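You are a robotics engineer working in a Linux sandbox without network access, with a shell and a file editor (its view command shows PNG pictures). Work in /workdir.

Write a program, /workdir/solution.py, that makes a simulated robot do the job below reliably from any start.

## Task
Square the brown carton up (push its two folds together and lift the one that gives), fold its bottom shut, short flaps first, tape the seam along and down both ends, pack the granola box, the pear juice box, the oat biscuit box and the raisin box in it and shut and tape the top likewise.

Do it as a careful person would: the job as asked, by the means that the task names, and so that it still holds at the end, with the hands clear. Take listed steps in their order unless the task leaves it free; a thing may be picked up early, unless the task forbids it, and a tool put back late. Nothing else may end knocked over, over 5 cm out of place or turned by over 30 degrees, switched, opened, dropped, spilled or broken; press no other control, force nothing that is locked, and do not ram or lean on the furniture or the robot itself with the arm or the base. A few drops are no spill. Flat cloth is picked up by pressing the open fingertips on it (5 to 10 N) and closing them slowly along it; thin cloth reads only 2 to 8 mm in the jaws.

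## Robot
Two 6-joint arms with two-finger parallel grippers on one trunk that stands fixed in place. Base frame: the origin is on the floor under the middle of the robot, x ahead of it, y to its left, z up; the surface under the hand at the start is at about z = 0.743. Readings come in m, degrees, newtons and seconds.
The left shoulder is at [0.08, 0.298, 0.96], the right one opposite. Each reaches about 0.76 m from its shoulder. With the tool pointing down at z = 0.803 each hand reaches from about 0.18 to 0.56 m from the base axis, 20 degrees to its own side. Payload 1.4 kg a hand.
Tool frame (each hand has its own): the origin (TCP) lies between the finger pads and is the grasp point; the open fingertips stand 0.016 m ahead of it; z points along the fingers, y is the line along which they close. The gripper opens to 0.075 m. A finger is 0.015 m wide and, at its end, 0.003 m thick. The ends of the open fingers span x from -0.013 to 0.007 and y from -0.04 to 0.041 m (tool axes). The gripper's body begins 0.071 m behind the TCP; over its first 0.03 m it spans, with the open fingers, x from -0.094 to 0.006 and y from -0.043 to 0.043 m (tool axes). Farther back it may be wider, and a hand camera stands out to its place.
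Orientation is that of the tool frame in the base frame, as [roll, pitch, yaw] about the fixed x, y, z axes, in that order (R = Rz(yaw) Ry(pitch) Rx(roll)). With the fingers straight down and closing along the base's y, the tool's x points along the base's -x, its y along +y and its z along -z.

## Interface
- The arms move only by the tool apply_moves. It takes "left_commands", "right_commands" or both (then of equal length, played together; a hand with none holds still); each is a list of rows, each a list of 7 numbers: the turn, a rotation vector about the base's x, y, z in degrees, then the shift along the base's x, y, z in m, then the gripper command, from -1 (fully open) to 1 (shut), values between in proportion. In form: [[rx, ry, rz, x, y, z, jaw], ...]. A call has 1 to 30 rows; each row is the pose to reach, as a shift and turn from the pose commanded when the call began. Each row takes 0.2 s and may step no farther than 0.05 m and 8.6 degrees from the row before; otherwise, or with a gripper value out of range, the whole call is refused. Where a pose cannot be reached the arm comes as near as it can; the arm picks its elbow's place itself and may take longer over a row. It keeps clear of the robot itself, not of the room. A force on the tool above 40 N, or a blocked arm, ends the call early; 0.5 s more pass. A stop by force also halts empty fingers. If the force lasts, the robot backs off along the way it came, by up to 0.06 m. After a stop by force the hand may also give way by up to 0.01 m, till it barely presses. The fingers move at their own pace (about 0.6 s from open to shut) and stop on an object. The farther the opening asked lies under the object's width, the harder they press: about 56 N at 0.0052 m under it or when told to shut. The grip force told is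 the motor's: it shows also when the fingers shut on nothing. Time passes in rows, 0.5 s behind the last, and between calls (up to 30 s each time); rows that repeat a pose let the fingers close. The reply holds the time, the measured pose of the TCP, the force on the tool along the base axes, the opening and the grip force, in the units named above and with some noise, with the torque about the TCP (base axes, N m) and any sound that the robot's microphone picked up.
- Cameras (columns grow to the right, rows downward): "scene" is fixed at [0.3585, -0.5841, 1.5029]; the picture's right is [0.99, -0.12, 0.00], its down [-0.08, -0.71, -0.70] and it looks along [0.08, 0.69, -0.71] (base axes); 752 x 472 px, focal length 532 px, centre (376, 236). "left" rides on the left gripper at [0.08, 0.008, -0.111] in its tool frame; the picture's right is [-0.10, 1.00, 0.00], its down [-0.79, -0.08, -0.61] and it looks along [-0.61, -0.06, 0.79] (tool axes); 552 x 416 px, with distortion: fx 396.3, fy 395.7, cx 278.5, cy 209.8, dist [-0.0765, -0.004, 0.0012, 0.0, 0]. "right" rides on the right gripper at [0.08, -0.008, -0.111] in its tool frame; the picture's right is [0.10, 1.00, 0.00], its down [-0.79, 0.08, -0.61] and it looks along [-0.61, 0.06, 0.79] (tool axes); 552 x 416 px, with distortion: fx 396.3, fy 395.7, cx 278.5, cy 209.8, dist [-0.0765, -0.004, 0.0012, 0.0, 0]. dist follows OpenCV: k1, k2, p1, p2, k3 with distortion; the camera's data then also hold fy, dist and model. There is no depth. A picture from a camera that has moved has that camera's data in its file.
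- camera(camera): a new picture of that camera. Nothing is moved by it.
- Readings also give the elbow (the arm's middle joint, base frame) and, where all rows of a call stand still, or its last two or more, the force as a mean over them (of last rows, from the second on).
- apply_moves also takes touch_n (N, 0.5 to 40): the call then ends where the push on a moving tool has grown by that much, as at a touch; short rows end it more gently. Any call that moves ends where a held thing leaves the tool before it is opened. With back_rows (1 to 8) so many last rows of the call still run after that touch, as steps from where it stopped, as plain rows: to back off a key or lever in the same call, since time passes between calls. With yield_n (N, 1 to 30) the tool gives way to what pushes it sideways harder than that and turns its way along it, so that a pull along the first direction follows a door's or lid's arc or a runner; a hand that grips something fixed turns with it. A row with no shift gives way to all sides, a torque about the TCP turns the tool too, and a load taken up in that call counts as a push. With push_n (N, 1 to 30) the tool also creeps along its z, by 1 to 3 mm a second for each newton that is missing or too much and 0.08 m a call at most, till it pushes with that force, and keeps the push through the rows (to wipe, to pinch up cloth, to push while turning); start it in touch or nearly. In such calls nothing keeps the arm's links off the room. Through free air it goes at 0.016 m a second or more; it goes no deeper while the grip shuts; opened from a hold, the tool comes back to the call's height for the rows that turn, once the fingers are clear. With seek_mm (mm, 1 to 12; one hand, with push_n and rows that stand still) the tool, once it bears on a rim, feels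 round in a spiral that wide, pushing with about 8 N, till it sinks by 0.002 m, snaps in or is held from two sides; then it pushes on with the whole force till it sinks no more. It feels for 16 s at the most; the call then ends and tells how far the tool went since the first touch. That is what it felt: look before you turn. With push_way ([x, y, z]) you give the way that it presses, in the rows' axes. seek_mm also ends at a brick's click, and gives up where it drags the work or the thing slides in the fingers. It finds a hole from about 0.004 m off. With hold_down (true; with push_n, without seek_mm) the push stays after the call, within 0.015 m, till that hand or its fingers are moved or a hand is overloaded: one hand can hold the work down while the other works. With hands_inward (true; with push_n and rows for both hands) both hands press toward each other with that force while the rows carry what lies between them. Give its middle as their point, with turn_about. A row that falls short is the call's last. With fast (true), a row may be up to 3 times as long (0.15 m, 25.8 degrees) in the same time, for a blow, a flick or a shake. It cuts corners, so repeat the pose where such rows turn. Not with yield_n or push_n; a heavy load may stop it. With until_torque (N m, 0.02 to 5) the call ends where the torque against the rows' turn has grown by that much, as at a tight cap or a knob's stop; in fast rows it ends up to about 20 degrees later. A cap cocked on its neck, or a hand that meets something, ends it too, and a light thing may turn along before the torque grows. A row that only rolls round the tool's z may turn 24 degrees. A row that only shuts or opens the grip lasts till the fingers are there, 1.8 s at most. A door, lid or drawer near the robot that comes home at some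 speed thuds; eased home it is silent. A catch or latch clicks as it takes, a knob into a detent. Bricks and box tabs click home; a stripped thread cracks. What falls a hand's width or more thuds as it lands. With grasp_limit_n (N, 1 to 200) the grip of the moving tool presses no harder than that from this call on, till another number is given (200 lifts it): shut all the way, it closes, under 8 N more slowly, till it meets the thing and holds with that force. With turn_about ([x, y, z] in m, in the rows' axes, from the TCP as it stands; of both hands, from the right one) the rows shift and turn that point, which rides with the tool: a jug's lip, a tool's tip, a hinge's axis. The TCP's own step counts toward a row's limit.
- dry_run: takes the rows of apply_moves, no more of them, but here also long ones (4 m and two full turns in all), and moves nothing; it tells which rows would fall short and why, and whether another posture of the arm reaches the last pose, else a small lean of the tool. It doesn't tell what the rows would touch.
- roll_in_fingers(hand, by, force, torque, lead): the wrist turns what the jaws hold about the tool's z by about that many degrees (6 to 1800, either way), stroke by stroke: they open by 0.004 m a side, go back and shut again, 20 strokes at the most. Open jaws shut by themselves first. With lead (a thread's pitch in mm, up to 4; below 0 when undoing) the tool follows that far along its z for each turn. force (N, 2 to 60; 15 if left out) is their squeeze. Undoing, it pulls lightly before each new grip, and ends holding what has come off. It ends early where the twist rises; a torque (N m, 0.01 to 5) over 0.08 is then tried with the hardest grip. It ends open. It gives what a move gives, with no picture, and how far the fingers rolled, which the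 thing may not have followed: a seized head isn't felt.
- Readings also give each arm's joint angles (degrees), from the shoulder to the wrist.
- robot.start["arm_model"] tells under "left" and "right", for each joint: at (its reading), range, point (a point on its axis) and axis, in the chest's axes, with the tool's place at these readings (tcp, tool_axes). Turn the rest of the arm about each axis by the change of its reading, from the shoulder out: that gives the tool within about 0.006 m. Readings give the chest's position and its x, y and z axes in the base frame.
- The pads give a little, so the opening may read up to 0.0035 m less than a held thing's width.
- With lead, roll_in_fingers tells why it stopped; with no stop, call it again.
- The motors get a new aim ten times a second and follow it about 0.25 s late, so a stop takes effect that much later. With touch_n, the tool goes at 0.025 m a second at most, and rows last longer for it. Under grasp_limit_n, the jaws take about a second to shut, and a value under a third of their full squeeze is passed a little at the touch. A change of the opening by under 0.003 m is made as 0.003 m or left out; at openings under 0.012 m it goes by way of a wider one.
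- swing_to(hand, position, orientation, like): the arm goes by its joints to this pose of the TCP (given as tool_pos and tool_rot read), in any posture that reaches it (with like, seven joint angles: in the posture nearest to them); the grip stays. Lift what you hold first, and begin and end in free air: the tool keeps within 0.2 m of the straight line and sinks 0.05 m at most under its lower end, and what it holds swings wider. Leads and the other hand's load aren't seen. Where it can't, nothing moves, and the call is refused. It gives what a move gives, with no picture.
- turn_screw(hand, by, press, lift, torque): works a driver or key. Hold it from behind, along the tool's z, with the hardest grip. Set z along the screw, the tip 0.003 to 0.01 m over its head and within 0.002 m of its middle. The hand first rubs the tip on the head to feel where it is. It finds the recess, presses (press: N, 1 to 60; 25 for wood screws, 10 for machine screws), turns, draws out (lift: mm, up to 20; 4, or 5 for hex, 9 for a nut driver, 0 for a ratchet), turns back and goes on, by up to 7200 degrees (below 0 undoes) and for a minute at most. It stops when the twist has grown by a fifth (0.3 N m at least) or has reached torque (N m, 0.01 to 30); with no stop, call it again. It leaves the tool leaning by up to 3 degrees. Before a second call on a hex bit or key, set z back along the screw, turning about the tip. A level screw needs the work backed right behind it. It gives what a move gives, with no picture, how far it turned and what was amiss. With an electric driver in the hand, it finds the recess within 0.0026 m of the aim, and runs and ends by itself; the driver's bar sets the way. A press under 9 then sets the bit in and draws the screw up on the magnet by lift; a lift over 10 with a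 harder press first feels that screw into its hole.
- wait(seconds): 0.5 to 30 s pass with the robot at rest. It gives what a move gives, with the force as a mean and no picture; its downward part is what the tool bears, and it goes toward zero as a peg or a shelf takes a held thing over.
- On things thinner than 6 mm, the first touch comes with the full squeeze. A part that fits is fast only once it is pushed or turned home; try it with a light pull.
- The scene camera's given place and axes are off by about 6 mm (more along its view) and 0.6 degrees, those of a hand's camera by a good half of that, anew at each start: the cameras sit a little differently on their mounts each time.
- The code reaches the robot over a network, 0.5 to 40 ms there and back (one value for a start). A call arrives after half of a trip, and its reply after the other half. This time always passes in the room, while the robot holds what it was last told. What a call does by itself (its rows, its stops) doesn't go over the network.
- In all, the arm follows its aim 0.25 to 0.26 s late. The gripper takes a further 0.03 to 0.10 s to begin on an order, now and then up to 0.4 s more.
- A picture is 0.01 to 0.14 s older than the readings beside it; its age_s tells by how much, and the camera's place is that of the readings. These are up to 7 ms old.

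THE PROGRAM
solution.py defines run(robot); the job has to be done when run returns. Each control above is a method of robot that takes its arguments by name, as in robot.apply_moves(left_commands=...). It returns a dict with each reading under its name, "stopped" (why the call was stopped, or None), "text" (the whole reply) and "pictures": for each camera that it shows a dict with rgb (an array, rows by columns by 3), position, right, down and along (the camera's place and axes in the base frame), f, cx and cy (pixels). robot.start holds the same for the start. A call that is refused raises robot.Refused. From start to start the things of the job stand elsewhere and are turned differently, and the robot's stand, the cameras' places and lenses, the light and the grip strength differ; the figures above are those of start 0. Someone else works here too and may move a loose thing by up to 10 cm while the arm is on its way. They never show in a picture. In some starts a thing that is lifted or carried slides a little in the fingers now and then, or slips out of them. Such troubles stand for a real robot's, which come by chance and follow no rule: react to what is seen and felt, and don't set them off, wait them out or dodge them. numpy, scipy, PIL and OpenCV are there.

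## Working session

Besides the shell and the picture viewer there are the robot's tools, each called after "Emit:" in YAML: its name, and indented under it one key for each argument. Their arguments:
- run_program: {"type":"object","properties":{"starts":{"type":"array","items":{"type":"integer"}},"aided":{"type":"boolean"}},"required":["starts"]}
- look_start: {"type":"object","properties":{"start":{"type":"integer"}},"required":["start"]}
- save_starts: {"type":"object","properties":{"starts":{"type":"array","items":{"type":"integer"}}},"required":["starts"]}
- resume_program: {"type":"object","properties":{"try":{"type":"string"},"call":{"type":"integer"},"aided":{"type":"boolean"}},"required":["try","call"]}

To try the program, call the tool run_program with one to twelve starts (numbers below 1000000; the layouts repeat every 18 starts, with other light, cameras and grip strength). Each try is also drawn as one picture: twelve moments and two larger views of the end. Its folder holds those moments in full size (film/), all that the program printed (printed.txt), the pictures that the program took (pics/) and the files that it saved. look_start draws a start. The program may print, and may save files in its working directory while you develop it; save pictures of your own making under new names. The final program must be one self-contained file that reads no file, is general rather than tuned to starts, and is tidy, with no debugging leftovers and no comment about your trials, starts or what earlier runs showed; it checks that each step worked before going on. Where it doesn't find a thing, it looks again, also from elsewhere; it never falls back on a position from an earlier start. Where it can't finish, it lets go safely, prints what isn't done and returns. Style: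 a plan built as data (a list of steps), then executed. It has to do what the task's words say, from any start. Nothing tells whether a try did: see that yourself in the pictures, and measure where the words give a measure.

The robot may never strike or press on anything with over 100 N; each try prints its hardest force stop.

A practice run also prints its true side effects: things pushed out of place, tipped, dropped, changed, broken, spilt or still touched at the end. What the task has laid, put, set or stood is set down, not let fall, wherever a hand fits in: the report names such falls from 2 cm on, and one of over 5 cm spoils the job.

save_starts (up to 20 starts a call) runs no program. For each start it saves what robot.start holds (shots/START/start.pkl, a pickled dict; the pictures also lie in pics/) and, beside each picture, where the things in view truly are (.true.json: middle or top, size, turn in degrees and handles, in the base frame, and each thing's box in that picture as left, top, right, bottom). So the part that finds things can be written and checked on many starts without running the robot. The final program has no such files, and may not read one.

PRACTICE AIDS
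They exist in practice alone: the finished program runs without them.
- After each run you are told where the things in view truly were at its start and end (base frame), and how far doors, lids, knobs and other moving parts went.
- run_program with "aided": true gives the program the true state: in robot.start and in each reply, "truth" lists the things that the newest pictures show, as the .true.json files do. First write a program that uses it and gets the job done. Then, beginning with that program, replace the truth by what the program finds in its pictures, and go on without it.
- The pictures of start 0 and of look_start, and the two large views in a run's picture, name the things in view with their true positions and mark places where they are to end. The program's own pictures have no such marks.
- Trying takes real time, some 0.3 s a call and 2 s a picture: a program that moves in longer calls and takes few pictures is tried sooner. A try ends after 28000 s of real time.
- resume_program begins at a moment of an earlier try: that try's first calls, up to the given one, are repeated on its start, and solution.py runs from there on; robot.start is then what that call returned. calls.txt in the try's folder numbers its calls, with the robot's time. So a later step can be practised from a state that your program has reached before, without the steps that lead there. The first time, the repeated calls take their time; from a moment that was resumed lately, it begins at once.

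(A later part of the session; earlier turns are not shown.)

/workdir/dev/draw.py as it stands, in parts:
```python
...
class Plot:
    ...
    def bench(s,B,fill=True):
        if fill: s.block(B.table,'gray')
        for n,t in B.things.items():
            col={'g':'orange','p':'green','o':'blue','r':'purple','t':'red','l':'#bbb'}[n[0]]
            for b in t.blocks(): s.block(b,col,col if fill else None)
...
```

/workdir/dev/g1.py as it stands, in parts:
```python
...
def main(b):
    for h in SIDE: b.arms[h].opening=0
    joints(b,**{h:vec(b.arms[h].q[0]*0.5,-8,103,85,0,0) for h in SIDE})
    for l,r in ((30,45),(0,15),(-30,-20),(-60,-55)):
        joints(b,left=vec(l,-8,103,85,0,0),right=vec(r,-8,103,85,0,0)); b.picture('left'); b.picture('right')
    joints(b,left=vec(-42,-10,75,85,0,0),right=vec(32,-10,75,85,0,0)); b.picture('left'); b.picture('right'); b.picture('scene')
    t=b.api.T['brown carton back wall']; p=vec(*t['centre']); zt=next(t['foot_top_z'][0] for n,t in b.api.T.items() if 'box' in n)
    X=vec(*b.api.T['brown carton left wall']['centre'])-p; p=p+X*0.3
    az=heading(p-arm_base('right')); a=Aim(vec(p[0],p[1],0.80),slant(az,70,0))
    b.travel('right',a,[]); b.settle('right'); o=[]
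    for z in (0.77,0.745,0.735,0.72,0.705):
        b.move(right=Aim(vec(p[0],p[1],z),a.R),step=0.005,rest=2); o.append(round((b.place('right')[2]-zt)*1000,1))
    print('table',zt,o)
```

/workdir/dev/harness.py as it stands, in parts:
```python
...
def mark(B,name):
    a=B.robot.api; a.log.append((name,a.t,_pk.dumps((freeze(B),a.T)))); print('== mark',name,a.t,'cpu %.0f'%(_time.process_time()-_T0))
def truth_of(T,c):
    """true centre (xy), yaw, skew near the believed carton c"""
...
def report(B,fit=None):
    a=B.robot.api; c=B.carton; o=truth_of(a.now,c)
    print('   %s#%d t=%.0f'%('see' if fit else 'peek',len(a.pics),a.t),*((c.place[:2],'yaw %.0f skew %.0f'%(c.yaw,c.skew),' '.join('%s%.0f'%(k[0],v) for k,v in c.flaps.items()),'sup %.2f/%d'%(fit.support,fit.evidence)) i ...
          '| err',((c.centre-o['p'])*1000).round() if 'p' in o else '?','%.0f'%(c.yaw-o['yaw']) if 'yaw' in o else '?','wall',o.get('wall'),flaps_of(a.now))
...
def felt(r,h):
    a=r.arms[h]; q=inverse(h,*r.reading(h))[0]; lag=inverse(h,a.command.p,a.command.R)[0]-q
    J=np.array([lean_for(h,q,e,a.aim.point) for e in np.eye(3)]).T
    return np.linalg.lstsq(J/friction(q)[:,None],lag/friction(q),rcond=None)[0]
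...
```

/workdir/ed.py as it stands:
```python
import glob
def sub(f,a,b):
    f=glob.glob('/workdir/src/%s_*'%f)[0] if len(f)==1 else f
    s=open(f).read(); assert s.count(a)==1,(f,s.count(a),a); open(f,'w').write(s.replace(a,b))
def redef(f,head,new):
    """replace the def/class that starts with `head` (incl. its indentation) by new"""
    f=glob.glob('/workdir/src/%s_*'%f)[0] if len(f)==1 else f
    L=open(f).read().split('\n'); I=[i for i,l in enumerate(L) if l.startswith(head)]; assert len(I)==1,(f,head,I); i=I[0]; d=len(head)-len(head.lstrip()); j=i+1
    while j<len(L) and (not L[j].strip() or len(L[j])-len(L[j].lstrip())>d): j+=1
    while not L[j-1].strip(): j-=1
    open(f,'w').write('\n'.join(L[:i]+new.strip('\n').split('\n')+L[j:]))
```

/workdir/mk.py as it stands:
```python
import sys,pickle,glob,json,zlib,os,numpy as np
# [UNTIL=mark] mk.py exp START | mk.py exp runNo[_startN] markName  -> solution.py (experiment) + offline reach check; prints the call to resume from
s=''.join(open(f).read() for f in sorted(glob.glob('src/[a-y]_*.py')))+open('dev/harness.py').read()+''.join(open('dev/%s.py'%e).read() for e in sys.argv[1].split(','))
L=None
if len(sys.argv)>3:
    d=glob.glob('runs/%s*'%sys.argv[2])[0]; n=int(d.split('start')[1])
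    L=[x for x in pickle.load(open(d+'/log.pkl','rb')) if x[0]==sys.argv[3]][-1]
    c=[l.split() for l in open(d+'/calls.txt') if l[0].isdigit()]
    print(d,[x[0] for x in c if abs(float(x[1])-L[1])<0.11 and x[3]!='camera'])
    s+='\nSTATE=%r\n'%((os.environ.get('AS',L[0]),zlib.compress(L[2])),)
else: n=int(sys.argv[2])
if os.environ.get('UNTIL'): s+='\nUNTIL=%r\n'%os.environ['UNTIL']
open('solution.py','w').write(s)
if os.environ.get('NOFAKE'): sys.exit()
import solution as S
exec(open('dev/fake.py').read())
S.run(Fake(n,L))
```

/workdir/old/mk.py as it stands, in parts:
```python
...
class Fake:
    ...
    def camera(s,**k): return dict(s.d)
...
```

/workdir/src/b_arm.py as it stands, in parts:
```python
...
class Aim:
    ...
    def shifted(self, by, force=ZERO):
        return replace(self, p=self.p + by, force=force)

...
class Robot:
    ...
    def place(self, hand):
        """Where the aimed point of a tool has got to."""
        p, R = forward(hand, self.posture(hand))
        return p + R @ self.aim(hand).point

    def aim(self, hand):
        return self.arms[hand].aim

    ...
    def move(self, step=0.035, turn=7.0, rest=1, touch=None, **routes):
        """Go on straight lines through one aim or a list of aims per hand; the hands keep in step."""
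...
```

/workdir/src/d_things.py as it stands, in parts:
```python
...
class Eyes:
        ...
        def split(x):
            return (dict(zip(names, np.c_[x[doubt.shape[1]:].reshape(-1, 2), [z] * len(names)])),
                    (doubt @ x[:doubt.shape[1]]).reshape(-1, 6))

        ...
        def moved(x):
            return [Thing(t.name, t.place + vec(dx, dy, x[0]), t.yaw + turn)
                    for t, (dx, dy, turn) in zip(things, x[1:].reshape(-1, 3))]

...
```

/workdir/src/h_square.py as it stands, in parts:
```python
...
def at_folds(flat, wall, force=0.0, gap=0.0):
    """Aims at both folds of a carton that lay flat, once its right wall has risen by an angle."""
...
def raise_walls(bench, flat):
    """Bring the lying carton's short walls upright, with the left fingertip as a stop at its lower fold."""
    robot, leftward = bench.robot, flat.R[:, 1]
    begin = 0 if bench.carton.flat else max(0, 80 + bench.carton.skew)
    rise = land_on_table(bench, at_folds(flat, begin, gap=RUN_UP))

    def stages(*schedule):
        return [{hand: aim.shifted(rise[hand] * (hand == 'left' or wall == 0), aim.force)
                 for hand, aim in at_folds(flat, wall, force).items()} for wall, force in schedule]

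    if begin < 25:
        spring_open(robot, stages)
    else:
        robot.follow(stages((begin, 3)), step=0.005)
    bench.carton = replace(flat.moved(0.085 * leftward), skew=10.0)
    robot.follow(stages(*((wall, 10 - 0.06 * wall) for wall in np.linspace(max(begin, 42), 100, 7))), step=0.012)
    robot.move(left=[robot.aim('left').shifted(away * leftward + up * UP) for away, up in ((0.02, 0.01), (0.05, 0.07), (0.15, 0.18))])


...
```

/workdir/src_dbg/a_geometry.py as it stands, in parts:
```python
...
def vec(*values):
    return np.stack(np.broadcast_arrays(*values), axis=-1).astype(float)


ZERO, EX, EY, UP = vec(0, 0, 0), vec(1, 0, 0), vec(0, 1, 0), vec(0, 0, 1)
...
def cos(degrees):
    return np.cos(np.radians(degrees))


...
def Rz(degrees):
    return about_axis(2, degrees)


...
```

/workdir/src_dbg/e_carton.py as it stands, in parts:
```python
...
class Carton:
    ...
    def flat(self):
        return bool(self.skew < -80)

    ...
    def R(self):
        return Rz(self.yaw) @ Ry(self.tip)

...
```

```bash
cd /workdir
cat > dev/s3.py <<'E'

def _say(B,flat,w):
    r=B.robot
    if r.api.fake: return
    r.api.camera(camera='scene'); T=r.api.now; o=truth_of(T,B.carton); R=Rz(flat.yaw); wall=o.get('wall'); b=T.get('brown carton back wall')
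    top=(vec(*b['centre'])-flat.place)@R-vec(0,.12,0) if b else vec(9,9,9)
    print('  SQ',w,'wall',wall,'top edge',(top*1000).round(),'slid %.0f'%(1000*(top[1]+.17*cos(wall or 0)+.037)),'yaw %.0f'%(o.get('yaw',np.nan)-flat.yaw),'paddle',((r.place('right')-flat.place)@R*1000).round(),'F',(felt(r,'right')@R).round())
_rw=raise_walls
def raise_walls(B,flat):
    mv=B.robot.move
    def m(**k):
        if set(k)=={'left'}: _say(B,flat,'up'); B._flat=flat; mark(B,'up')
        mv(**k)
    B.robot.move=m
    try: _rw(B,flat)
    finally: del B.robot.move
    _say(B,flat,'free')
def set_creases(bench, flat):
    robot, leftward = bench.robot, flat.R[:, 1]
    def paddle(wall, slide=0.025, force=ZERO):
        return replace(at_folds(flat.moved(slide * leftward), wall)['right'], force=force)
    for k in np.linspace(0, 1, 5):
        robot.move(right=paddle(105 + 35 * k ** 1.2, 0.04 * k - 0.015, -7 * UP), step=0.012, rest=25*int(k)); _say(bench,flat,k)
    bench.carton = replace(flat.moved(0.15 * leftward), skew=0.0)
    for wall in np.linspace(135, 70, 5): robot.move(right=paddle(wall), step=0.01,rest=0); _say(bench,flat,wall)
    robot.move(right=robot.aim('right').shifted(0.03 * UP - 0.05 * leftward))
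E
UNTIL=square python3 mk.py p,s3 92
```

```text
kinematics ok, cpu 2
```

Emit:
run_program:
  starts: [92,36]
  aided: true

```text
start 92: the program ran to its end; ended at 211 s after 152 calls; force stops 0; side effects: none; picture: runs/115_start92/film.png
truly, at the start (base frame, m): brown carton middle [0.521, -0.155, 0.751], turned -104.0 degrees; granola box middle [0.525, 0.086, 0.767], turned 45.0 degrees; brown carton inside top [0.478, -0.144, 0.837], turned -104.0 degrees; pear juice box middle [0.515, 0.224, 0.767], turned -29.0 degrees; oat biscuit box middle [0.678, 0.029, 0.764], turned 21.0 degrees; raisin box middle [0.666, 0.144, 0.761], turned 98.0 degrees; brown carton front bottom flap middle [0.43, -0.132, 0.751], turned to 0.0 degrees (shut 90.0, open 0.0); brown carton left bottom flap middle [0.442, -0.099, 0.758], turned to 0.0 degrees (shut 90.0, open 0.0); brown carton back bottom flap middle [0.39, -0.297, 0.76], turned to 0.0 degrees (shut 90.0, open 0.0); brown carton right bottom flap middle [0.385, -0.332, 0.754], turned to -0.0 degrees (shut 90.0, open 0.0); brown carton left wall middle [0.53, -0.12, 0.758], turned to 2.0 degrees (shut 90.0, open 0.0); brown carton back wall middle [0.481, -0.32, 0.76], turned to 178.0 degrees (shut 90.0, open 0.0); brown carton right wall middle [0.473, -0.354, 0.754], turned to 2.0 degrees (shut 90.0, open 0.0); brown carton left top flap middle [0.617, -0.142, 0.758], turned to 0.0 degrees (shut 90.0, open 0.0); brown carton front top flap middle [0.612, -0.177, 0.751], turned to 0.0 degrees (shut 90.0, open 0.0); brown carton back top flap middle [0.572, -0.342, 0.76], turned to 0.0 degrees (shut 90.0, open 0.0)
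truly, at the end (base frame, m): brown carton middle [0.571, 0.146, 0.751], turned -103.0 degrees; granola box middle [0.391, 0.291, 0.767], turned 178.0 degrees; brown carton inside top [0.527, 0.156, 0.837], turned -103.0 degrees; pear juice box middle [0.52, 0.306, 0.767], turned -11.0 degrees; oat biscuit box middle [0.575, 0.348, 0.764], turned -26.0 degrees; raisin box middle [0.698, 0.275, 0.761], turned 77.0 degrees; brown carton back bottom flap middle [0.446, 0.018, 0.829], turned to 0.3 degrees (shut 90.0, open 0.0); brown carton right bottom flap middle [0.44, -0.026, 0.789], turned to 0.3 degrees (shut 90.0, open 0.0); brown carton left bottom flap middle [0.493, 0.209, 0.792], turned to 0.1 degrees (shut 90.0, open 0.0); brown carton back wall middle [0.538, -0.003, 0.83], turned to 153.8 degrees (shut 90.0, open 0.0); brown carton right wall middle [0.528, -0.046, 0.788], turned to 26.2 degrees (shut 90.0, open 0.0)
truly, parts that move: brown carton front bottom flap turns from 90 (shut) to 0 (open) degrees: 0 at the start, 0 to 0.5 on the way, 0.2 at the end; brown carton left bottom flap turns from 90 (shut) to 0 (open) degrees: 0 at the start, 0 to 0.1 on the way, 0.1 at the end; brown carton back bottom flap turns from 90 (shut) to 0 (open) degrees: 0 at the start, 0 to 0.3 on the way, 0.3 at the end; brown carton right bottom flap turns from 90 (shut) to 0 (open) degrees: -0 at the start, -0 to 0.3 on the way, 0.3 at the end; brown carton left wall turns from 90 (shut) to 0 (open) degrees: 2 at the start, 2 to 108.8 on the way, 26.2 at the end; brown carton back wall turns from 90 (shut) to 0 (open) degrees: 178 at the start, 71.2 to 178 on the way, 153.8 at the end; brown carton right wall turns from 90 (shut) to 0 (open) degrees: 2 at the start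, 2 to 108.8 on the way, 26.2 at the end; brown carton left top flap turns from 90 (shut) to 0 (open) degrees: 0 at the start, 0 to 1.5 on the way, 1.3 at the end

start 36: the program ran to its end; ended at 110 s after 74 calls; force stops 0; side effects: none; picture: runs/115_start36/film.png
truly, at the start (base frame, m): brown carton middle [0.381, 0.049, 0.749], turned -70.0 degrees; granola box middle [0.296, 0.315, 0.765], turned -62.0 degrees; brown carton inside top [0.339, 0.034, 0.836], turned -70.0 degrees; pear juice box middle [0.433, 0.293, 0.765], turned -133.0 degrees; oat biscuit box middle [0.577, 0.228, 0.762], turned -107.0 degrees; raisin box middle [0.52, 0.382, 0.759], turned -83.0 degrees; brown carton left bottom flap middle [0.284, 0.051, 0.756], turned to 0.0 degrees (shut 90.0, open 0.0); brown carton front bottom flap middle [0.293, 0.017, 0.749], turned to 0.0 degrees (shut 90.0, open 0.0); brown carton left wall middle [0.369, 0.082, 0.756], turned to 2.0 degrees (shut 90.0, open 0.0); brown carton back bottom flap middle [0.351, -0.143, 0.759], turned to 0.0 degrees (shut 90.0, open 0.0); brown carton left top flap middle [0.453, 0.113, 0.756], turned to 0.0 degrees (shut 90.0, open 0.0); brown carton back wall middle [0.439, -0.11, 0.759], turned to 178.0 degrees (shut 90.0, open 0.0); brown carton right bottom flap middle [0.367, -0.174, 0.752], turned to -0.0 degrees (shut 90.0, open 0.0); brown carton front top flap middle [0.469, 0.081, 0.749], turned to 0.0 degrees (shut 90.0, open 0.0); brown carton right wall middle [0.451, -0.144, 0.752], turned to 2.0 degrees (shut 90.0, open 0.0); brown carton back top flap middle [0.527, -0.078, 0.759], turned to 0.0 degrees (shut 90.0, open 0.0)
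truly, at the end (base frame, m): brown carton middle [0.427, -0.04, 0.749], turned -90.0 degrees; granola box middle [0.296, 0.315, 0.765], turned -62.0 degrees; pear juice box middle [0.433, 0.293, 0.765], turned -133.0 degrees; oat biscuit box middle [0.577, 0.228, 0.762], turned -107.0 degrees; raisin box middle [0.52, 0.382, 0.759], turned -83.0 degrees; brown carton back bottom flap middle [0.333, -0.038, 0.923], turned to 0.0 degrees (shut 90.0, open 0.0); brown carton right bottom flap middle [0.336, -0.16, 0.836], turned to -0.0 degrees (shut 90.0, open 0.0); brown carton back wall middle [0.427, -0.038, 0.923], turned to 89.5 degrees (shut 90.0, open 0.0); brown carton left bottom flap middle [0.337, 0.083, 0.836], turned to 0.0 degrees (shut 90.0, open 0.0); brown carton right wall middle [0.426, -0.161, 0.836], turned to 90.5 degrees (shut 90.0, open 0.0); brown carton left wall middle [0.427, 0.083, 0.836], turned to 90.5 degrees (shut 90.0, open 0.0); brown carton back top flap middle [0.521, -0.038, 0.923], turned to -0.0 degrees (shut 90.0, open 0.0); brown carton front bottom flap middle [0.333, -0.039, 0.749], turned to 0.1 degrees (shut 90.0, open 0.0); brown carton right top flap middle [0.516, -0.161, 0.836], turned to -0.0 degrees (shut 90.0, open 0.0); brown carton left top flap middle [0.517, 0.083, 0.836], turned to -0.0 degrees (shut 90.0, open 0.0)
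truly, parts that move: brown carton left bottom flap turns from 90 (shut) to 0 (open) degrees: 0 at the start, 0 to 0 on the way, 0 at the end; brown carton front bottom flap turns from 90 (shut) to 0 (open) degrees: 0 at the start, 0 to 0.1 on the way, 0.1 at the end; brown carton left wall turns from 90 (shut) to 0 (open) degrees: 2 at the start, 2 to 135 on the way, 90.5 at the end; brown carton back bottom flap turns from 90 (shut) to 0 (open) degrees: 0 at the start, 0 to 0 on the way, 0 at the end; brown carton left top flap turns from 90 (shut) to 0 (open) degrees: 0 at the start, 0 to 0 on the way, -0 at the end; brown carton back wall turns from 90 (shut) to 0 (open) degrees: 178 at the start, 45 to 178 on the way, 89.5 at the end; brown carton right bottom flap turns from 90 (shut) to 0 (open) degrees: -0 at the start, -0 to -0 on the way, -0 at the end; brown carton front top flap turns from 90 (shut) to 0 (open) degrees: 0 at the start, 0 to 0 on the way, 0 at the end
```

```bash
cd /workdir; for d in runs/115*; do grep "SQ\|choose_st\|!!" $d/out.txt | cut -c1-160; tail -3 $d/out.txt | head -1; done
```

```text
  > choose_station (0.41 -0.03 20) -> (0.42 -0.20 0) spare 0.027 
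  SQ up wall 106.8 top edge [ -5.  14. 172.] slid 2 yaw -0 paddle [ -3.   3. 154.] F [-0.  1.  3.]
  SQ free wall 103.5 top edge [ -6.  15. 171.] slid 12 yaw 0 paddle [ -3.   4. 154.] F [-0.  1.  2.]
  SQ 0.0 wall 101.9 top edge [ -6.  14. 172.] slid 16 yaw 0 paddle [-10.  -5. 146.] F [ 0. -0. -1.]
  SQ 0.25 wall 109.3 top edge [ -7.  39. 166.] slid 20 yaw 0 paddle [-14.  16. 134.] F [-0.  1.  2.]
  SQ 0.5 wall 120.1 top edge [ -8.  71. 153.] slid 23 yaw -0 paddle [-15.  47. 121.] F [-0.  1.  2.]
  SQ 0.75 wall 132.3 top edge [ -7. 110. 132.] slid 33 yaw 0 paddle [-14.  80. 104.] F [1. 1. 2.]
  SQ 1.0 wall 135.0 top edge [ -2. 141. 126.] slid 58 yaw -0 paddle [-10. 103.  90.] F [ 0.  3. -1.]
  SQ 135.0 wall 127.2 top edge [ -2. 131. 141.] slid 65 yaw -0 paddle [ -5. 105. 115.] F [ 0. -0. -2.]
  SQ 118.75 wall 110.2 top edge [ -2.  87. 165.] slid 65 yaw -0 paddle [ -2.  68. 143.] F [-0. -0. -3.]
  SQ 102.5 wall 93.2 top edge [ -2.  38. 176.] slid 66 yaw -0 paddle [ -2.  24. 159.] F [-0. -0. -3.]
  SQ 86.25 wall 90.5 top edge [ -2.  30. 176.] slid 66 yaw -0 paddle [ -1. -23. 163.] F [ 1.  0. -2.]
  SQ 70.0 wall 90.5 top edge [ -2.  30. 176.] slid 66 yaw -0 paddle [ -2. -70. 151.] F [-0.  0.  1.]
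   see#36 t=110 [ 0.428 -0.039] yaw -1 skew 0 n-1 f-2 l-1 r-1 sup 0.59/161 | err [ 2. -0.  0.] -1 wall 90.5 
  > choose_station (0.50 -0.24 -14) -> (0.50 -0.24 -14) spare 0.022 
  SQ up wall 108.8 top edge [-36.  10. 174.] slid -8 yaw 11 paddle [ -4.   1. 151.] F [-0.  2.  3.]
   !! 163.4 apply_moves ['heard: thud']
  SQ free wall 66.9 top edge [-16.  12. 165.] slid 116 yaw 1 paddle [ -4.   6. 153.] F [ 0.  1. -1.]
  SQ 0.0 wall 57.4 top edge [-20.   4. 152.] slid 132 yaw 0 paddle [-11.  -5. 141.] F [ 0. -0. -2.]
  SQ 0.25 wall 49.2 top edge [-21.  20. 137.] slid 168 yaw -0 paddle [-15.  14. 127.] F [-0.  1.  3.]
  SQ 0.5 wall 43.7 top edge [-21.  49. 126.] slid 209 yaw 0 paddle [-13.  43. 116.] F [-0.  2.  2.]
  SQ 0.75 wall 35.6 top edge [-22.  81. 108.] slid 256 yaw 1 paddle [-14.  74.  98.] F [-0.  2.  1.]
  SQ 1.0 wall 26.0 top edge [-25. 108.  83.] slid 297 yaw 1 paddle [-15. 103.  75.] F [-1.  2.  2.]
  SQ 135.0 wall 26.2 top edge [-25. 108.  84.] slid 297 yaw 1 paddle [ -7. 106. 117.] F [ 0. -0. -0.]
  SQ 118.75 wall 26.2 top edge [-25. 108.  84.] slid 297 yaw 1 paddle [  0.  68. 142.] F [-0. -0. -2.]
  SQ 102.5 wall 26.2 top edge [-25. 108.  84.] slid 297 yaw 1 paddle [  1.  24. 158.] F [ 0.  0. -2.]
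  SQ 86.25 wall 26.2 top edge [-25. 108.  84.] slid 297 yaw 1 paddle [ -0. -24. 163.] F [ 0.  0. -1.]
  SQ 70.0 wall 26.2 top edge [-25. 108.  84.] slid 297 yaw 1 paddle [  0. -72. 152.] F [ 0.  1. -0.]
recover: the carton does not look as expected
```

```bash
cd /workdir; python3 - <<'E'
exec(open('ed.py').read())
sub('h',"""    robot.move(left=[robot.aim('left').shifted(away""","""    robot.move(right=replace(robot.aim('right'), force=2 * leftward - 8 * UP))        # or its bottom would slide out
    robot.move(left=[robot.aim('left').shifted(away""")
sub('dev/s3.py',"""        mv(**k)
""","""        if len(k.get('left',()))==7 and k.get('step')==0.012:
            _say(B,flat,'open')
            for a,b in zip(k['left'],k['right']): mv(step=0.012,rest=0,left=a,right=b); _say(B,flat,'rise')
        else: mv(**k)
""")
sub('dev/s3.py',"""'F',(felt(r,'right')@R).round())""","""'F',(felt(r,'right')@R).round(),'left',((r.place('left')-flat.place)@R*1000).round())""")
sub('dev/s3.py',"""; _say(bench,flat,wall)""","")
E
UNTIL=square python3 mk.py p,s3 92
```

```text
== mark survey 2.7 cpu 0
 [0. 0. 0. 0. 0. 0.] [0. 0. 0. 0. 0. 0.]
   peek#0 t=3 | err ? ? wall None 
  > choose_station (0.50 -0.24 -14) -> (0.50 -0.24 -14) spare 0.021 
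  > pick_up granola box (0.53 0.08 225) off 0.000 dip 90
  > put_down (0.40 0.29 -2)
  > drag oat biscuit box (0.68 0.02 22) -> (0.61 0.05 22) left z [ 0.7  -0.31 -0.64] nx -0.00
  > pick_up oat biscuit box (0.61 0.05 22) off -0.015 dip 55
  > put_down (0.57 0.31 1)
  File "/workdir/solution.py", line 1407, in raise_walls
    rise = land_on_table(bench, at_folds(flat, begin, gap=RUN_UP))
  File "/workdir/solution.py", line 1327, in land_on_table
    robot.move(step=0.012, rest=0, **each(stage, lambda aim: aim.shifted(0.035 * UP)))
  File "/workdir/solution.py", line 2697, in m
    if len(k.get('left',()))==7 and k.get('step')==0.012:
TypeError: object of type 'Aim' has no len()

== mark end 79.0 cpu 2
```

Emit:
run_program:
  starts: [92]
  aided: true

```text
start 92: the program ran to its end; ended at 143 s after 103 calls; force stops 0; side effects: none; picture: runs/116_start92/film.png
truly, at the start (base frame, m): brown carton middle [0.521, -0.155, 0.751], turned -104.0 degrees; granola box middle [0.525, 0.086, 0.767], turned 45.0 degrees; brown carton inside top [0.478, -0.144, 0.837], turned -104.0 degrees; pear juice box middle [0.515, 0.224, 0.767], turned -29.0 degrees; oat biscuit box middle [0.678, 0.029, 0.764], turned 21.0 degrees; raisin box middle [0.666, 0.144, 0.761], turned 98.0 degrees; brown carton front bottom flap middle [0.43, -0.132, 0.751], turned to 0.0 degrees (shut 90.0, open 0.0); brown carton left bottom flap middle [0.442, -0.099, 0.758], turned to 0.0 degrees (shut 90.0, open 0.0); brown carton back bottom flap middle [0.39, -0.297, 0.76], turned to 0.0 degrees (shut 90.0, open 0.0); brown carton right bottom flap middle [0.385, -0.332, 0.754], turned to -0.0 degrees (shut 90.0, open 0.0); brown carton left wall middle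 [0.53, -0.12, 0.758], turned to 2.0 degrees (shut 90.0, open 0.0); brown carton back wall middle [0.481, -0.32, 0.76], turned to 178.0 degrees (shut 90.0, open 0.0); brown carton right wall middle [0.473, -0.354, 0.754], turned to 2.0 degrees (shut 90.0, open 0.0); brown carton left top flap middle [0.617, -0.142, 0.758], turned to 0.0 degrees (shut 90.0, open 0.0); brown carton front top flap middle [0.612, -0.177, 0.751], turned to 0.0 degrees (shut 90.0, open 0.0); brown carton back top flap middle [0.572, -0.342, 0.76], turned to 0.0 degrees (shut 90.0, open 0.0)
truly, at the end (base frame, m): granola box middle [0.391, 0.291, 0.767], turned 178.0 degrees; brown carton inside top [0.478, -0.144, 0.837], turned -104.0 degrees; pear juice box middle [0.515, 0.224, 0.767], turned -29.0 degrees; oat biscuit box middle [0.566, 0.313, 0.764], turned 0.0 degrees; raisin box middle [0.666, 0.144, 0.761], turned 98.0 degrees; brown carton left wall middle [0.53, -0.12, 0.758], turned to 2.0 degrees (shut 90.0, open 0.0); brown carton right wall middle [0.473, -0.354, 0.754], turned to 2.0 degrees (shut 90.0, open 0.0); brown carton left bottom flap middle [0.442, -0.099, 0.758], turned to 0.0 degrees (shut 90.0, open 0.0); brown carton left top flap middle [0.617, -0.142, 0.758], turned to 0.0 degrees (shut 90.0, open 0.0); brown carton right bottom flap middle [0.385, -0.332, 0.754], turned to -0.0 degrees (shut 90.0, open 0.0); brown carton back wall middle [0.481, -0.32, 0.76], turned to 178.0 degrees (shut 90.0, open 0.0); red tape gun middle [0.528, -0.6, 0.778], turned 8.0 degrees; brown carton front top flap middle [0.612, -0.177, 0.751], turned to 0.0 degrees (shut 90.0, open 0.0); brown carton back top flap middle [0.572, -0.342, 0.76], turned to 0.0 degrees (shut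 90.0, open 0.0); brown carton back bottom flap middle [0.39, -0.297, 0.76], turned to 0.0 degrees (shut 90.0, open 0.0); leaflet middle [0.898, -0.255, 0.882], turned -92.0 degrees
truly, parts that move: brown carton front bottom flap turns from 90 (shut) to 0 (open) degrees: 0 at the start, 0 to 0 on the way, 0 at the end; brown carton left bottom flap turns from 90 (shut) to 0 (open) degrees: 0 at the start, 0 to 0 on the way, 0 at the end; brown carton back bottom flap turns from 90 (shut) to 0 (open) degrees: 0 at the start, 0 to 0 on the way, 0 at the end; brown carton right bottom flap turns from 90 (shut) to 0 (open) degrees: -0 at the start, -0 to -0 on the way, -0 at the end; brown carton left wall turns from 90 (shut) to 0 (open) degrees: 2 at the start, 2 to 2 on the way, 2 at the end; brown carton back wall turns from 90 (shut) to 0 (open) degrees: 178 at the start, 178 to 178 on the way, 178 at the end; brown carton right wall turns from 90 (shut) to 0 (open) degrees: 2 at the start, 2 to 2 on the way, 2 at the end; brown carton left top flap turns from 90 (shut) to 0 (open) degrees: 0 at the start, 0 to 0 on the way, 0 at the end
```

```bash
cd /workdir; for d in runs/116*; do grep "SQ\|choose_st\|!!" $d/out.txt | cut -c1-160; tail -3 $d/out.txt | head -1; done
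```

```text
  > choose_station (0.50 -0.24 -14) -> (0.50 -0.24 -14) spare 0.022 
TypeError: object of type 'Aim' has no len()
```

```bash
cd /workdir; sed -i "s/if len(k.get('left',()))==7 and/if isinstance(k.get('left'),list) and len(k['left'])==7 and/" dev/s3.py; UNTIL=square python3 mk.py p,s3 92
```

```text
kinematics ok, cpu 2
```

Emit:
run_program:
  starts: [92]
  aided: true

```text
start 92: the program ran to its end; ended at 208 s after 158 calls; force stops 0; side effects: none; picture: runs/117_start92/film.png
truly, at the start (base frame, m): brown carton middle [0.521, -0.155, 0.751], turned -104.0 degrees; granola box middle [0.525, 0.086, 0.767], turned 45.0 degrees; brown carton inside top [0.478, -0.144, 0.837], turned -104.0 degrees; pear juice box middle [0.515, 0.224, 0.767], turned -29.0 degrees; oat biscuit box middle [0.678, 0.029, 0.764], turned 21.0 degrees; raisin box middle [0.666, 0.144, 0.761], turned 98.0 degrees; brown carton front bottom flap middle [0.43, -0.132, 0.751], turned to 0.0 degrees (shut 90.0, open 0.0); brown carton left bottom flap middle [0.442, -0.099, 0.758], turned to 0.0 degrees (shut 90.0, open 0.0); brown carton back bottom flap middle [0.39, -0.297, 0.76], turned to 0.0 degrees (shut 90.0, open 0.0); brown carton right bottom flap middle [0.385, -0.332, 0.754], turned to -0.0 degrees (shut 90.0, open 0.0); brown carton left wall middle [0.53, -0.12, 0.758], turned to 2.0 degrees (shut 90.0, open 0.0); brown carton back wall middle [0.481, -0.32, 0.76], turned to 178.0 degrees (shut 90.0, open 0.0); brown carton right wall middle [0.473, -0.354, 0.754], turned to 2.0 degrees (shut 90.0, open 0.0); brown carton left top flap middle [0.617, -0.142, 0.758], turned to 0.0 degrees (shut 90.0, open 0.0); brown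 carton front top flap middle [0.612, -0.177, 0.751], turned to 0.0 degrees (shut 90.0, open 0.0); brown carton back top flap middle [0.572, -0.342, 0.76], turned to 0.0 degrees (shut 90.0, open 0.0)
truly, at the end (base frame, m): brown carton middle [0.517, -0.067, 0.751], turned -91.0 degrees; granola box middle [0.391, 0.292, 0.767], turned 179.0 degrees; pear juice box middle [0.515, 0.224, 0.767], turned -29.0 degrees; oat biscuit box middle [0.562, 0.313, 0.764], turned 0.0 degrees; raisin box middle [0.666, 0.144, 0.761], turned 98.0 degrees; brown carton back bottom flap middle [0.423, -0.063, 0.924], turned to 0.0 degrees (shut 90.0, open 0.0); brown carton right bottom flap middle [0.426, -0.186, 0.837], turned to 0.3 degrees (shut 90.0, open 0.0); brown carton back wall middle [0.517, -0.064, 0.924], turned to 89.2 degrees (shut 90.0, open 0.0); brown carton left bottom flap middle [0.428, 0.057, 0.838], turned to 0.0 degrees (shut 90.0, open 0.0); brown carton right wall middle [0.516, -0.187, 0.838], turned to 90.8 degrees (shut 90.0, open 0.0); brown carton front bottom flap middle [0.423, -0.066, 0.751], turned to 0.5 degrees (shut 90.0, open 0.0); brown carton left wall middle [0.518, 0.056, 0.838], turned to 90.8 degrees (shut 90.0, open 0.0); brown carton back top flap middle [0.611, -0.065, 0.924], turned to 0.0 degrees (shut 90.0, open 0.0); brown carton right top flap middle [0.606, -0.188, 0.837], turned to -0.0 degrees (shut 90.0, open 0.0)
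truly, parts that move: brown carton front bottom flap turns from 90 (shut) to 0 (open) degrees: 0 at the start, 0 to 0.5 on the way, 0.5 at the end; brown carton left bottom flap turns from 90 (shut) to 0 (open) degrees: 0 at the start, 0 to 0 on the way, 0 at the end; brown carton back bottom flap turns from 90 (shut) to 0 (open) degrees: 0 at the start, 0 to 0 on the way, 0 at the end; brown carton right bottom flap turns from 90 (shut) to 0 (open) degrees: -0 at the start, -0 to 0.4 on the way, 0.3 at the end; brown carton left wall turns from 90 (shut) to 0 (open) degrees: 2 at the start, 2 to 135 on the way, 90.8 at the end; brown carton back wall turns from 90 (shut) to 0 (open) degrees: 178 at the start, 45 to 178 on the way, 89.2 at the end; brown carton right wall turns from 90 (shut) to 0 (open) degrees: 2 at the start, 2 to 135 on the way, 90.8 at the end; brown carton left top flap turns from 90 (shut) to 0 (open) degrees: 0 at the start, 0 to 2.8 on the way, 1.2 at the end
```

```bash
cd /workdir; for d in runs/117*; do grep "SQ\|choose_st\|!!" $d/out.txt | cut -c1-160; tail -3 $d/out.txt | head -1; done
```

```text
  > choose_station (0.50 -0.24 -14) -> (0.50 -0.24 -14) spare 0.022 
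  SQ open wall 37.8 top edge [  -6. -175.  113.] slid -4 yaw 9 paddle [  18. -170.  105.] F [-2.  9. -8.] left [-33. 190.   8.]
  SQ rise wall 43.2 top edge [  -8. -164.  125.] slid -3 yaw 9 paddle [  17. -161.  117.] F [-2.  6. -3.] left [-33. 191.   8.]
  SQ rise wall 54.1 top edge [ -11. -141.  146.] slid -5 yaw 9 paddle [  15. -138.  139.] F [-2.  5. -1.] left [-33. 192.   7.]
  SQ rise wall 65.4 top edge [ -16. -114.  164.] slid -6 yaw 9 paddle [  11. -111.  156.] F [-1.  4. -2.] left [-33. 192.   7.]
  SQ rise wall 79.4 top edge [-23. -75. 177.] slid -7 yaw 9 paddle [  5. -79. 157.] F [-1.  3. -3.] left [-33. 193.   7.]
  SQ rise wall 92.1 top edge [-30. -40. 180.] slid -9 yaw 9 paddle [ -0. -45. 157.] F [-1.  1.  0.] left [-33. 193.   7.]
  SQ rise wall 102.0 top edge [-34. -11. 178.] slid -9 yaw 10 paddle [ -3. -18. 156.] F [-0.  1.  2.] left [-33. 193.   7.]
  SQ rise wall 109.5 top edge [-37.  10. 172.] slid -10 yaw 11 paddle [ -4.   3. 152.] F [-0.  2.  3.] left [-33. 194.   7.]
  SQ up wall 110.6 top edge [-39.  13. 170.] slid -10 yaw 10 paddle [ -8.  -1. 142.] F [-0.  1. -2.] left [-33. 194.   7.]
  SQ free wall 109.7 top edge [-37.  16. 168.] slid -4 yaw 9 paddle [ -9.  -0. 139.] F [-0.  1. -2.] left [  1. 361. 195.]
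  SQ 0.0 wall 107.4 top edge [-38.  16. 170.] slid 2 yaw 9 paddle [-14.  -7. 134.] F [0. 0. 1.] left [  0. 361. 195.]
  SQ 0.25 wall 110.9 top edge [-41.  40. 167.] slid 16 yaw 10 paddle [-14.  17. 128.] F [-0.  1.  2.] left [  0. 361. 195.]
  SQ 0.5 wall 121.8 top edge [-45.  73. 153.] slid 20 yaw 11 paddle [-15.  48. 114.] F [-0.  1.  3.] left [  0. 361. 195.]
  SQ 0.75 wall 131.4 top edge [-51. 110. 136.] slid 34 yaw 11 paddle [-16.  77.  98.] F [-0.  1.  3.] left [  0. 361. 195.]
  SQ 1.0 wall 135.0 top edge [-58. 152. 128.] slid 69 yaw 13 paddle [-12. 106.  79.] F [-1.  1.  1.] left [  0. 361. 195.]
   see#66 t=208 [ 0.519 -0.067] yaw -1 skew 1 n-2 f-1 l-0 r-1 sup 0.60/164 | err [ 2. -2. -3.] -0 wall 90.8 
```

```bash
cd /workdir; sed -n 8,114p src/e_carton.py
```

```text
@dataclass
class Carton:
    """The carton's own x runs across it, y along its seam and z toward the end that is being closed."""
    place: np.ndarray             # on the table, under the middle of its body
    yaw: float = 0.0              # 0 with the seam running from the robot's right to its left
    tip: float = -90.0            # 0 with that end up, -90 with it toward the robot, -180 with it down
    skew: float = FOLDED_FLAT     # 0 when it is square
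    based: bool = False           # whether the other end is taped shut
    flaps: dict = field(default_factory=lambda: dict.fromkeys(WALLS, 0.0))     # 0 open, 90 shut

    @property
    def flat(self):
        return bool(self.skew < -80)

    @property
    def shears(self):
        return not (self.tip or self.based or min(self.flaps[name] for name in SIDE) > 70)

    @property
    def R(self):
        return Rz(self.yaw) @ Ry(self.tip)

    @property
    def centre(self):
        below = HEIGHT / 2 + (CARD / 2 if self.based and self.tip >= -90 else FLAP)
        across = WIDTH / 2 * cos(self.skew) + CARD / 2
        return self.place + UP * (below * abs(cos(self.tip)) + across * abs(sin(self.tip)))

    def at(self, x, y, z):
        return self.centre + turned(self.R, vec(x, y, z))

    def moved(self, by):
        return replace(self, place=self.place + by)

    def folded(self, **angles):
        return replace(self, flaps={**self.flaps, **angles})

    def shut(self):
        return self.folded(**dict.fromkeys(WALLS, 90.0))

    def sprung(self):
        """With the long flaps as they stand when nothing holds them down."""
        return self.folded(**{name: min(self.flaps[name], 55.0) for name in LONG_FLAPS})

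    def toward(self, goal, shift, turn):
        return replace(self, place=self.place + (goal.place - self.place) * shift,
                       yaw=self.yaw + (goal.yaw - self.yaw) * turn, tip=self.tip + (goal.tip - self.tip) * turn)

    def wall(self, name):
        """In the carton's axes: a wall's middle, its normal, half its breadth, and the way to its upper crease."""
        if name in LONG_FLAPS:
            side = cos(WALLS[name])
            return side * WIDTH / 2 * Rz(self.skew)[:, 0], side * EX, LENGTH / 2 * EY, HEIGHT / 2 * UP
        along, out, _ = Rz(self.skew).T
        return SIDE[name] * LENGTH / 2 * EY, SIDE[name] * out, WIDTH / 2 * along, (HEIGHT / 2 - CARD) * UP

    def on_flap(self, name, angle, radius, along=0.0):
        """A point on the outside of a flap that stands at an angle, and the flap's normal."""
        middle, out, half, up = self.wall(name)
        normal = out * cos(angle) + UP * sin(angle)
        local = middle + up + unit(half) * along + (UP * cos(angle) - out * sin(angle)) * radius + normal * CARD / 2
        return self.centre + self.R @ local, self.R @ normal

    def panels(self):
        """For each wall: itself, its flap at the end being closed, and its other flap."""
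        parts = []
        for name, angle in self.flaps.items():
            middle, out, half, up = self.wall(name)
            crease = half - 0.003 * unit(half)
            parts += [panel(middle - half - up, 2 * half, 2 * up),
                      panel(middle - crease + up, 2 * crease, FLAP * (UP * cos(angle) - out * sin(angle))),
                      panel(middle - crease - up, 2 * crease, -FLAP * (out if self.based else UP))]
        return self.centre + np.array(parts) @ self.R.T

    def blocks(self, solid=True):
        if self.flat:
            return [replace(Thing(FLAT, self.place, self.yaw - 90).blocks()[0], touchable=True)]
        blocks = [Block(self.centre, self.R, vec(WIDTH * cos(self.skew), LENGTH, HEIGHT), True)] if solid else []
        for a, b, c, d in self.panels():
            x, y = unit(b - a), unit(d - a)
            blocks.append(Block((a + c) / 2, np.array([x, y, np.cross(x, y)]).T, vec(norm(b - a), norm(d - a), CARD), True))
        return blocks

    def half_extent(self):
        """Half the size of its footprint, across and along the seam."""
        across = HEIGHT / 2 + FLAP if self.tip == -90 else WIDTH / 2
        return vec(across, LENGTH / 2 + WIDTH / 2 * abs(sin(self.skew)), 0)

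    def footprint(self):
        return Block(self.place, Rz(self.yaw), 2 * self.half_extent() + UP)

    def outline(self):
        x, y = combinations(np.linspace(-1, 1, 7), np.linspace(-1, 1, 11))
        return self.place + turned(Rz(self.yaw), vec(x, y, 0) * self.half_extent())

    def fitted(self, views, doubt, view_doubt):
        """The carton moved and folded to where its edges are seen; doubt is for place, yaw, skew and flaps."""
        def changed(x):
            return replace(self, place=self.place + x[:3], yaw=self.yaw + x[3], skew=self.skew + x[4],
                           flaps={name: angle + by for (name, angle), by in zip(self.flaps.items(), x[5:])})

        place, yaw, skew, flaps = doubt
        fit = fit_model(views, lambda x: changed(x).panels(), np.zeros(9), [place, place, 0.002, yaw, skew] + [flaps] * 4,
                        view_doubt, lambda tones: looks_like('card', tones))
        return changed(fit.values), fit
```

```bash
cd /workdir; sed -n '/mark longs /,/mark tape /p' runs/109_start106/out.txt | grep -v "spot\|mark rec" | cut -c1-150 | head -48; sed -n '/mark longs /,/mark fail2 /p' runs/109_start50/out.txt | cut -c1-150
```

```text
== mark longs 351.8 cpu 30
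  > choose_station (0.42 -0.16 46) -> (0.42 -0.16 46) spare 0.019 
  > pick_up tape gun (0.42 -0.67 24) off -0.060 dip 80
   see#67 t=393 [ 0.417 -0.156] yaw 46 skew -0 n90 f90 l90 r90 sup 0.69/88 | err [3. 4. 1.] 0 wall 89.8 bb=90 fb=90 ft=4 lb=90 rb=90
      sight [-6. -0. -2.]
   roll (-1, 0.059, -90, 32, 5) True miss [ 1 -2  3] felt [ 0 -1  0] trim [-1  0 -2] FL [-1.  2. 24.] 
   roll (-1, 0.035, -90, 32, 5) True miss [-1 -1 -3] felt [ 0 -1  0] trim [0 0 0] FL [-1.  1. 23.]  rip
   roll (-1, 0.011, -90, 32, 4) True miss [-1  1  1] felt [ 0 -1  0] trim [1 0 0] FL [-1.  1. 24.] 
tape the bottom: the tape does not take
== mark fail2 401.9 cpu 32
   !! 410.4 apply_moves ['heard: snap']
  > put_down (0.42 -0.66 22)
   see#70 t=433 [ 0.404 -0.143] yaw 43 skew -1 n53 f53 l87 r89 sup 0.64/151 | err [ 6. -0.  1.] 1 wall 89.7 bb=52 fb=52 lb=88 rb=88
  > choose_station (0.40 -0.14 43) -> (0.43 -0.15 46) spare 0.016 
  > plan_shift (0.40 -0.14 43) -> (0.43 -0.15 46)
   see#73 t=456 [ 0.431 -0.148] yaw 47 skew -1 n52 f53 l88 r89 sup 0.67/156 | err [4. 2. 1.] 0 wall 89.8 bb=52 fb=52 lb=88 rb=88
  > pick_up tape gun (0.42 -0.66 22) off -0.060 dip 80
   see#80 t=494 [ 0.426 -0.148] yaw 47 skew -0 n90 f90 l90 r90 sup 0.74/99 | err [2. 3. 1.] 0 wall 89.9 bb=90 fb=90 ft=3 lb=90 rb=90
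      sight [4. 0. 0.]
   roll (-1, 0.059, -90, 32, 5) True miss [ 1 -6  3] felt [ 0 -3  0] trim [ 0  0 -2] FL [-0.  1. 24.] 
   roll (-1, 0.035, -90, 32, 5) True miss [-2 -1  2] felt [ 0 -4  0] trim [ 1  0 -3] FL [-1.  0. 23.]  rip
   roll (-1, 0.011, -90, 32, 4) True miss [0 1 0] felt [ 0 -4  0] trim [ 1  0 -3] FL [ 0.  0. 24.] 
tape the bottom: the tape does not take
== mark fail3 503.4 cpu 36
   !! 511.9 apply_moves ['heard: snap']
  > put_down (0.43 -0.66 21)
   see#83 t=535 [ 0.416 -0.136] yaw 45 skew -1 n52 f53 l88 r88 sup 0.64/150 | err [6. 0. 1.] 1 wall 89.7 bb=52 fb=52 lb=88 rb=88
  > choose_station (0.42 -0.14 45) -> (0.43 -0.15 46) spare 0.016 
  > pick_up tape gun (0.43 -0.66 21) off -0.060 dip 80
   see#90 t=574 [ 0.411 -0.135] yaw 44 skew -1 n90 f90 l90 r90 sup 0.64/100 | err [3. 4. 1.] 0 wall 89.8 bb=90 fb=90 ft=4 lb=90 rb=90
      sight [-6.  0. -2.]
   roll (-1, 0.059, -90, 32, 5) True miss [-1  0 -2] felt [0 0 0] trim [1 0 1] FL [-2.  2. 28.] 
   roll (-1, 0.035, -90, 32, 5) True miss [ 0  0 -3] felt [0 0 0] trim [1 0 3] FL [-1.  3. 27.]  rip
   roll (-1, 0.011, -90, 32, 4) True miss [ 1 -1 -3] felt [0 0 0] trim [0 0 5] FL [-2.  3. 28.]  rip
   roll (-0.9, 0, 0, 30, 0, 0.008) True miss [1 0 0] felt [0 0 0] trim [0 0 0] FL [-1.  2. 27.] 
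   roll (-0.9, 0, 0, 30, 3) True miss [ 1 -5 -3] felt [0 0 0] trim [-1  3  0] FL [-1.  2. 28.]  rip
   roll (-0.88, 0, 0, 28, 7) True miss [ 2 -7 -5] felt [ 0  0 -3] trim [-2  7  0] FL [-2.  2. 27.] 
   roll (-0.7, 0, 0, 16, 7) True miss [ 3  1 -3] felt [ 0  0 -5] trim [-4  6  0] FL [-1.  2. 27.]  rip
   roll (-0.45, 0, 0, 3, 7) True miss [ 2 -2 -1] felt [ 0  0 -5] trim [-5  8  0] FL [-2.  2. 27.]  rip
   roll (-0.2, 0, 0, 0, 7) True miss [ 2 -1  0] felt [ 0  0 -5] trim [-6  8  0] FL [-1.  2. 27.]  rip
   roll (0.15, 0, 0, 0, 7) True miss [0 2 0] felt [ 0  0 -5] trim [-6  7  0] FL [-2.  1. 19.]  rip
   roll (0.42, 0, 0, -9, 7) True miss [0 9 0] felt [ 0  0 -5] trim [-6  2  0] FL [-0.  2. 19.]  rip
   roll (0.64, 0, 0, -26, 7) True miss [0 8 0] felt [ 0  0 -5] trim [-6 -3  0] FL [-2.  0. 19.]  rip
   roll (1, 0.02, 90, -52, 5.5) True miss [-15 -16  -3] felt [ 0 -9 -5] trim [3 0 2] FL [-2.  2. 20.]  rip
   roll (1, 0.04, 90, -52, 5.5) True miss [-2 -6  3] felt [  0 -13  -5] trim [4 0 0] FL [-1.  1. 19.]  rip
   roll (1, 0.059, 90, -52, 5.5) True miss [ 3 -2  4] felt [  0 -14  -5] trim [ 2  0 -2] FL [-1.  1. 18.] 
   roll (1, 0.035, 90, -52, 5.5) True miss [ 0 -2 -9] felt [  0 -16  -5] trim [2 0 3] FL [-2.  1. 19.] 
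   roll (1, 0.008, 90, -52, 5.5) True miss [-1 -2 -6] felt [  0 -17  -5] trim [3 0 7] FL [-1.  0. 18.]  rip
== mark longs 335.6 cpu 28
  > choose_station (0.42 -0.16 46) -> (0.42 -0.16 46) spare 0.020 
  > pick_up tape gun (0.55 -0.50 341) off -0.080 dip 80
   spot True tape 6,-2,-0 | z 0
   spot True tape 6,-4,0 | z 0
  > put_down (0.40 -0.52 20)
  > pick_up tape gun (0.40 -0.52 20) off -0.060 dip 80
   spot True tape 4,2,-0 | z 0
   spot True tape -155,-97,179 | z 0
tape the bottom: the tape gun has been moved
== mark fail1 377.6 cpu 33
   see#63 t=395 [ 0.418 -0.159] yaw 46 skew -1 n51 f46 l88 r89 sup 0.63/137 | err [ 4.  0. -0.] -0 wall 89.7 bb=46 fb=51 ft=2 lb=88 rb=87
== mark rec1 394.9 cpu 34
  > choose_station (0.42 -0.16 46) -> (0.42 -0.16 46) spare 0.020 
  > pick_up tape gun (0.24 -0.62 200) off -0.060 dip 80
   spot False tape -155,-97,179 | z 0
   spot True tape 5,2,1 | z 0
tape the bottom: the tape gun has been moved
== mark fail2 432.4 cpu 38
```

```bash
cd /workdir; python3 - <<'E'
import glob,re
for d in sorted(glob.glob('runs/09[238]_*')+glob.glob('runs/10[19]_*')):
    o=''
    for l in open(d+'/out.txt'):
        if l.startswith('   roll'):
            if '(-1, 0.059' in l: o+=' '
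            if '(-0.9, 0, 0, 30, 0,' in l or '(1, 0.02, 90' in l: o+='|'
            t=l.split(']')[-1]; o+='S' if 'snap' in t else str(t.count('rip')) if 'rip' in t else '.'
    if o: print(d[5:].replace('start',''),o)
E
```

```text
092_16  .11|..1111111|21..1 .11|.1.111111|2|.1..1 1S.|.1.111111|2|.1SS1
092_19  .11|.1....111211|2|.11.1 .11|.1.111111|21..1
092_58  .11|.1.111111|21..1 111|.1.111111|1|.1SS1
093_19  .11|.1.111111|2.1.1 .11|.1.111211|21..1 .11|.1.111111|2.1.1 111|..1111111|111.1 1S1|..1111111|21SS1
093_21  .11|.1.111121|2.1.1
093_23  .11|.1.111111|2.1.1
093_29  111|.1.111111|2.1.1 1S1|.1.111211|21SS1
093_3  .11|.1.111211|21..1 111|..1111111|21SS1
093_4  .11|1..111111|21..1 1S1|..1111111|21SS1
098_10  .11|.1.111111|21..1 1S1|.1.111211|21SS1
098_13  .11|..1111211|21..1 1S1|.1.111111|31SS1
098_15  .11|.1.111211|21..1
101_11  .11|.1.111111|2|.1..1 S1.|1..111111
101_15  .11|.1.111211|21..1 1S1|.1.111211|21SS1
101_21  .11|.1.111211|11..1 1S1|.1.111211|21SS1
101_23  .11|.1.111111|31..1 .11|1....1111211|1|.|.|1.1.1 111.... 1S1|..1111111|21SS1
101_25  .11|1..111111|31..1 1S1|.1.111211|21SS1
109_106  .1. .1. .11|.1.111111|11..1 1S1|.1.111211|2|.1SS1
109_36  .11|.1....111111|11..1 1S1|.1.111111|21.S1
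109_37  .11|.1.111211|2.1.1 1S1|.1.111211|2.SS1
109_38  .11|.1.111211|21..1 1S1|.1.111111|21SS1
109_41  .11|.1.111111|21..1 1S1|..1111111|31SS1
109_43  .11|.1.111111|31..1 1S1|.1.111111|21SS1
109_44  .11|11.111111|21..1 .11|.|.|.|1..|...111111|21..1 1S1|.1.111211|21SS1
109_45  .11|.1.111111|2.1.1 1S1|.1.111211|2.SS1
109_50  .11|.1.111211|31..1 1S1|.1.111211|2.SS1
109_51  .11|.1.111111|21..1 1S1|.1.111111|21SS1
109_53  .11|.1.111111|21..1 1S1|.1.111111|21SS1
```

```bash
cd /workdir; grep -h "roll (-\?1, 0.0[345]" runs/109*/out.txt | grep snap | sed -E 's/ +roll (\([^)]*\)).*\]/\1/' | sort | uniq -c; python3 - <<'E'
from PIL import Image
im=Image.open('/workdir/runs/109_start36/film.png'); print(im.size)
E
```

```text
     11 (-1, 0.035, -90, 32, 5)  snap, rip
     10 (1, 0.035, 90, -52, 5.5)  snap, rip
      1 (1, 0.035, 90, -52, 5.5)  snap, rip, snap, rip
      3 (1, 0.059, 90, -52, 5.5)  rip, snap, rip
      7 (1, 0.059, 90, -52, 5.5)  snap, rip
(1280, 1000)
```

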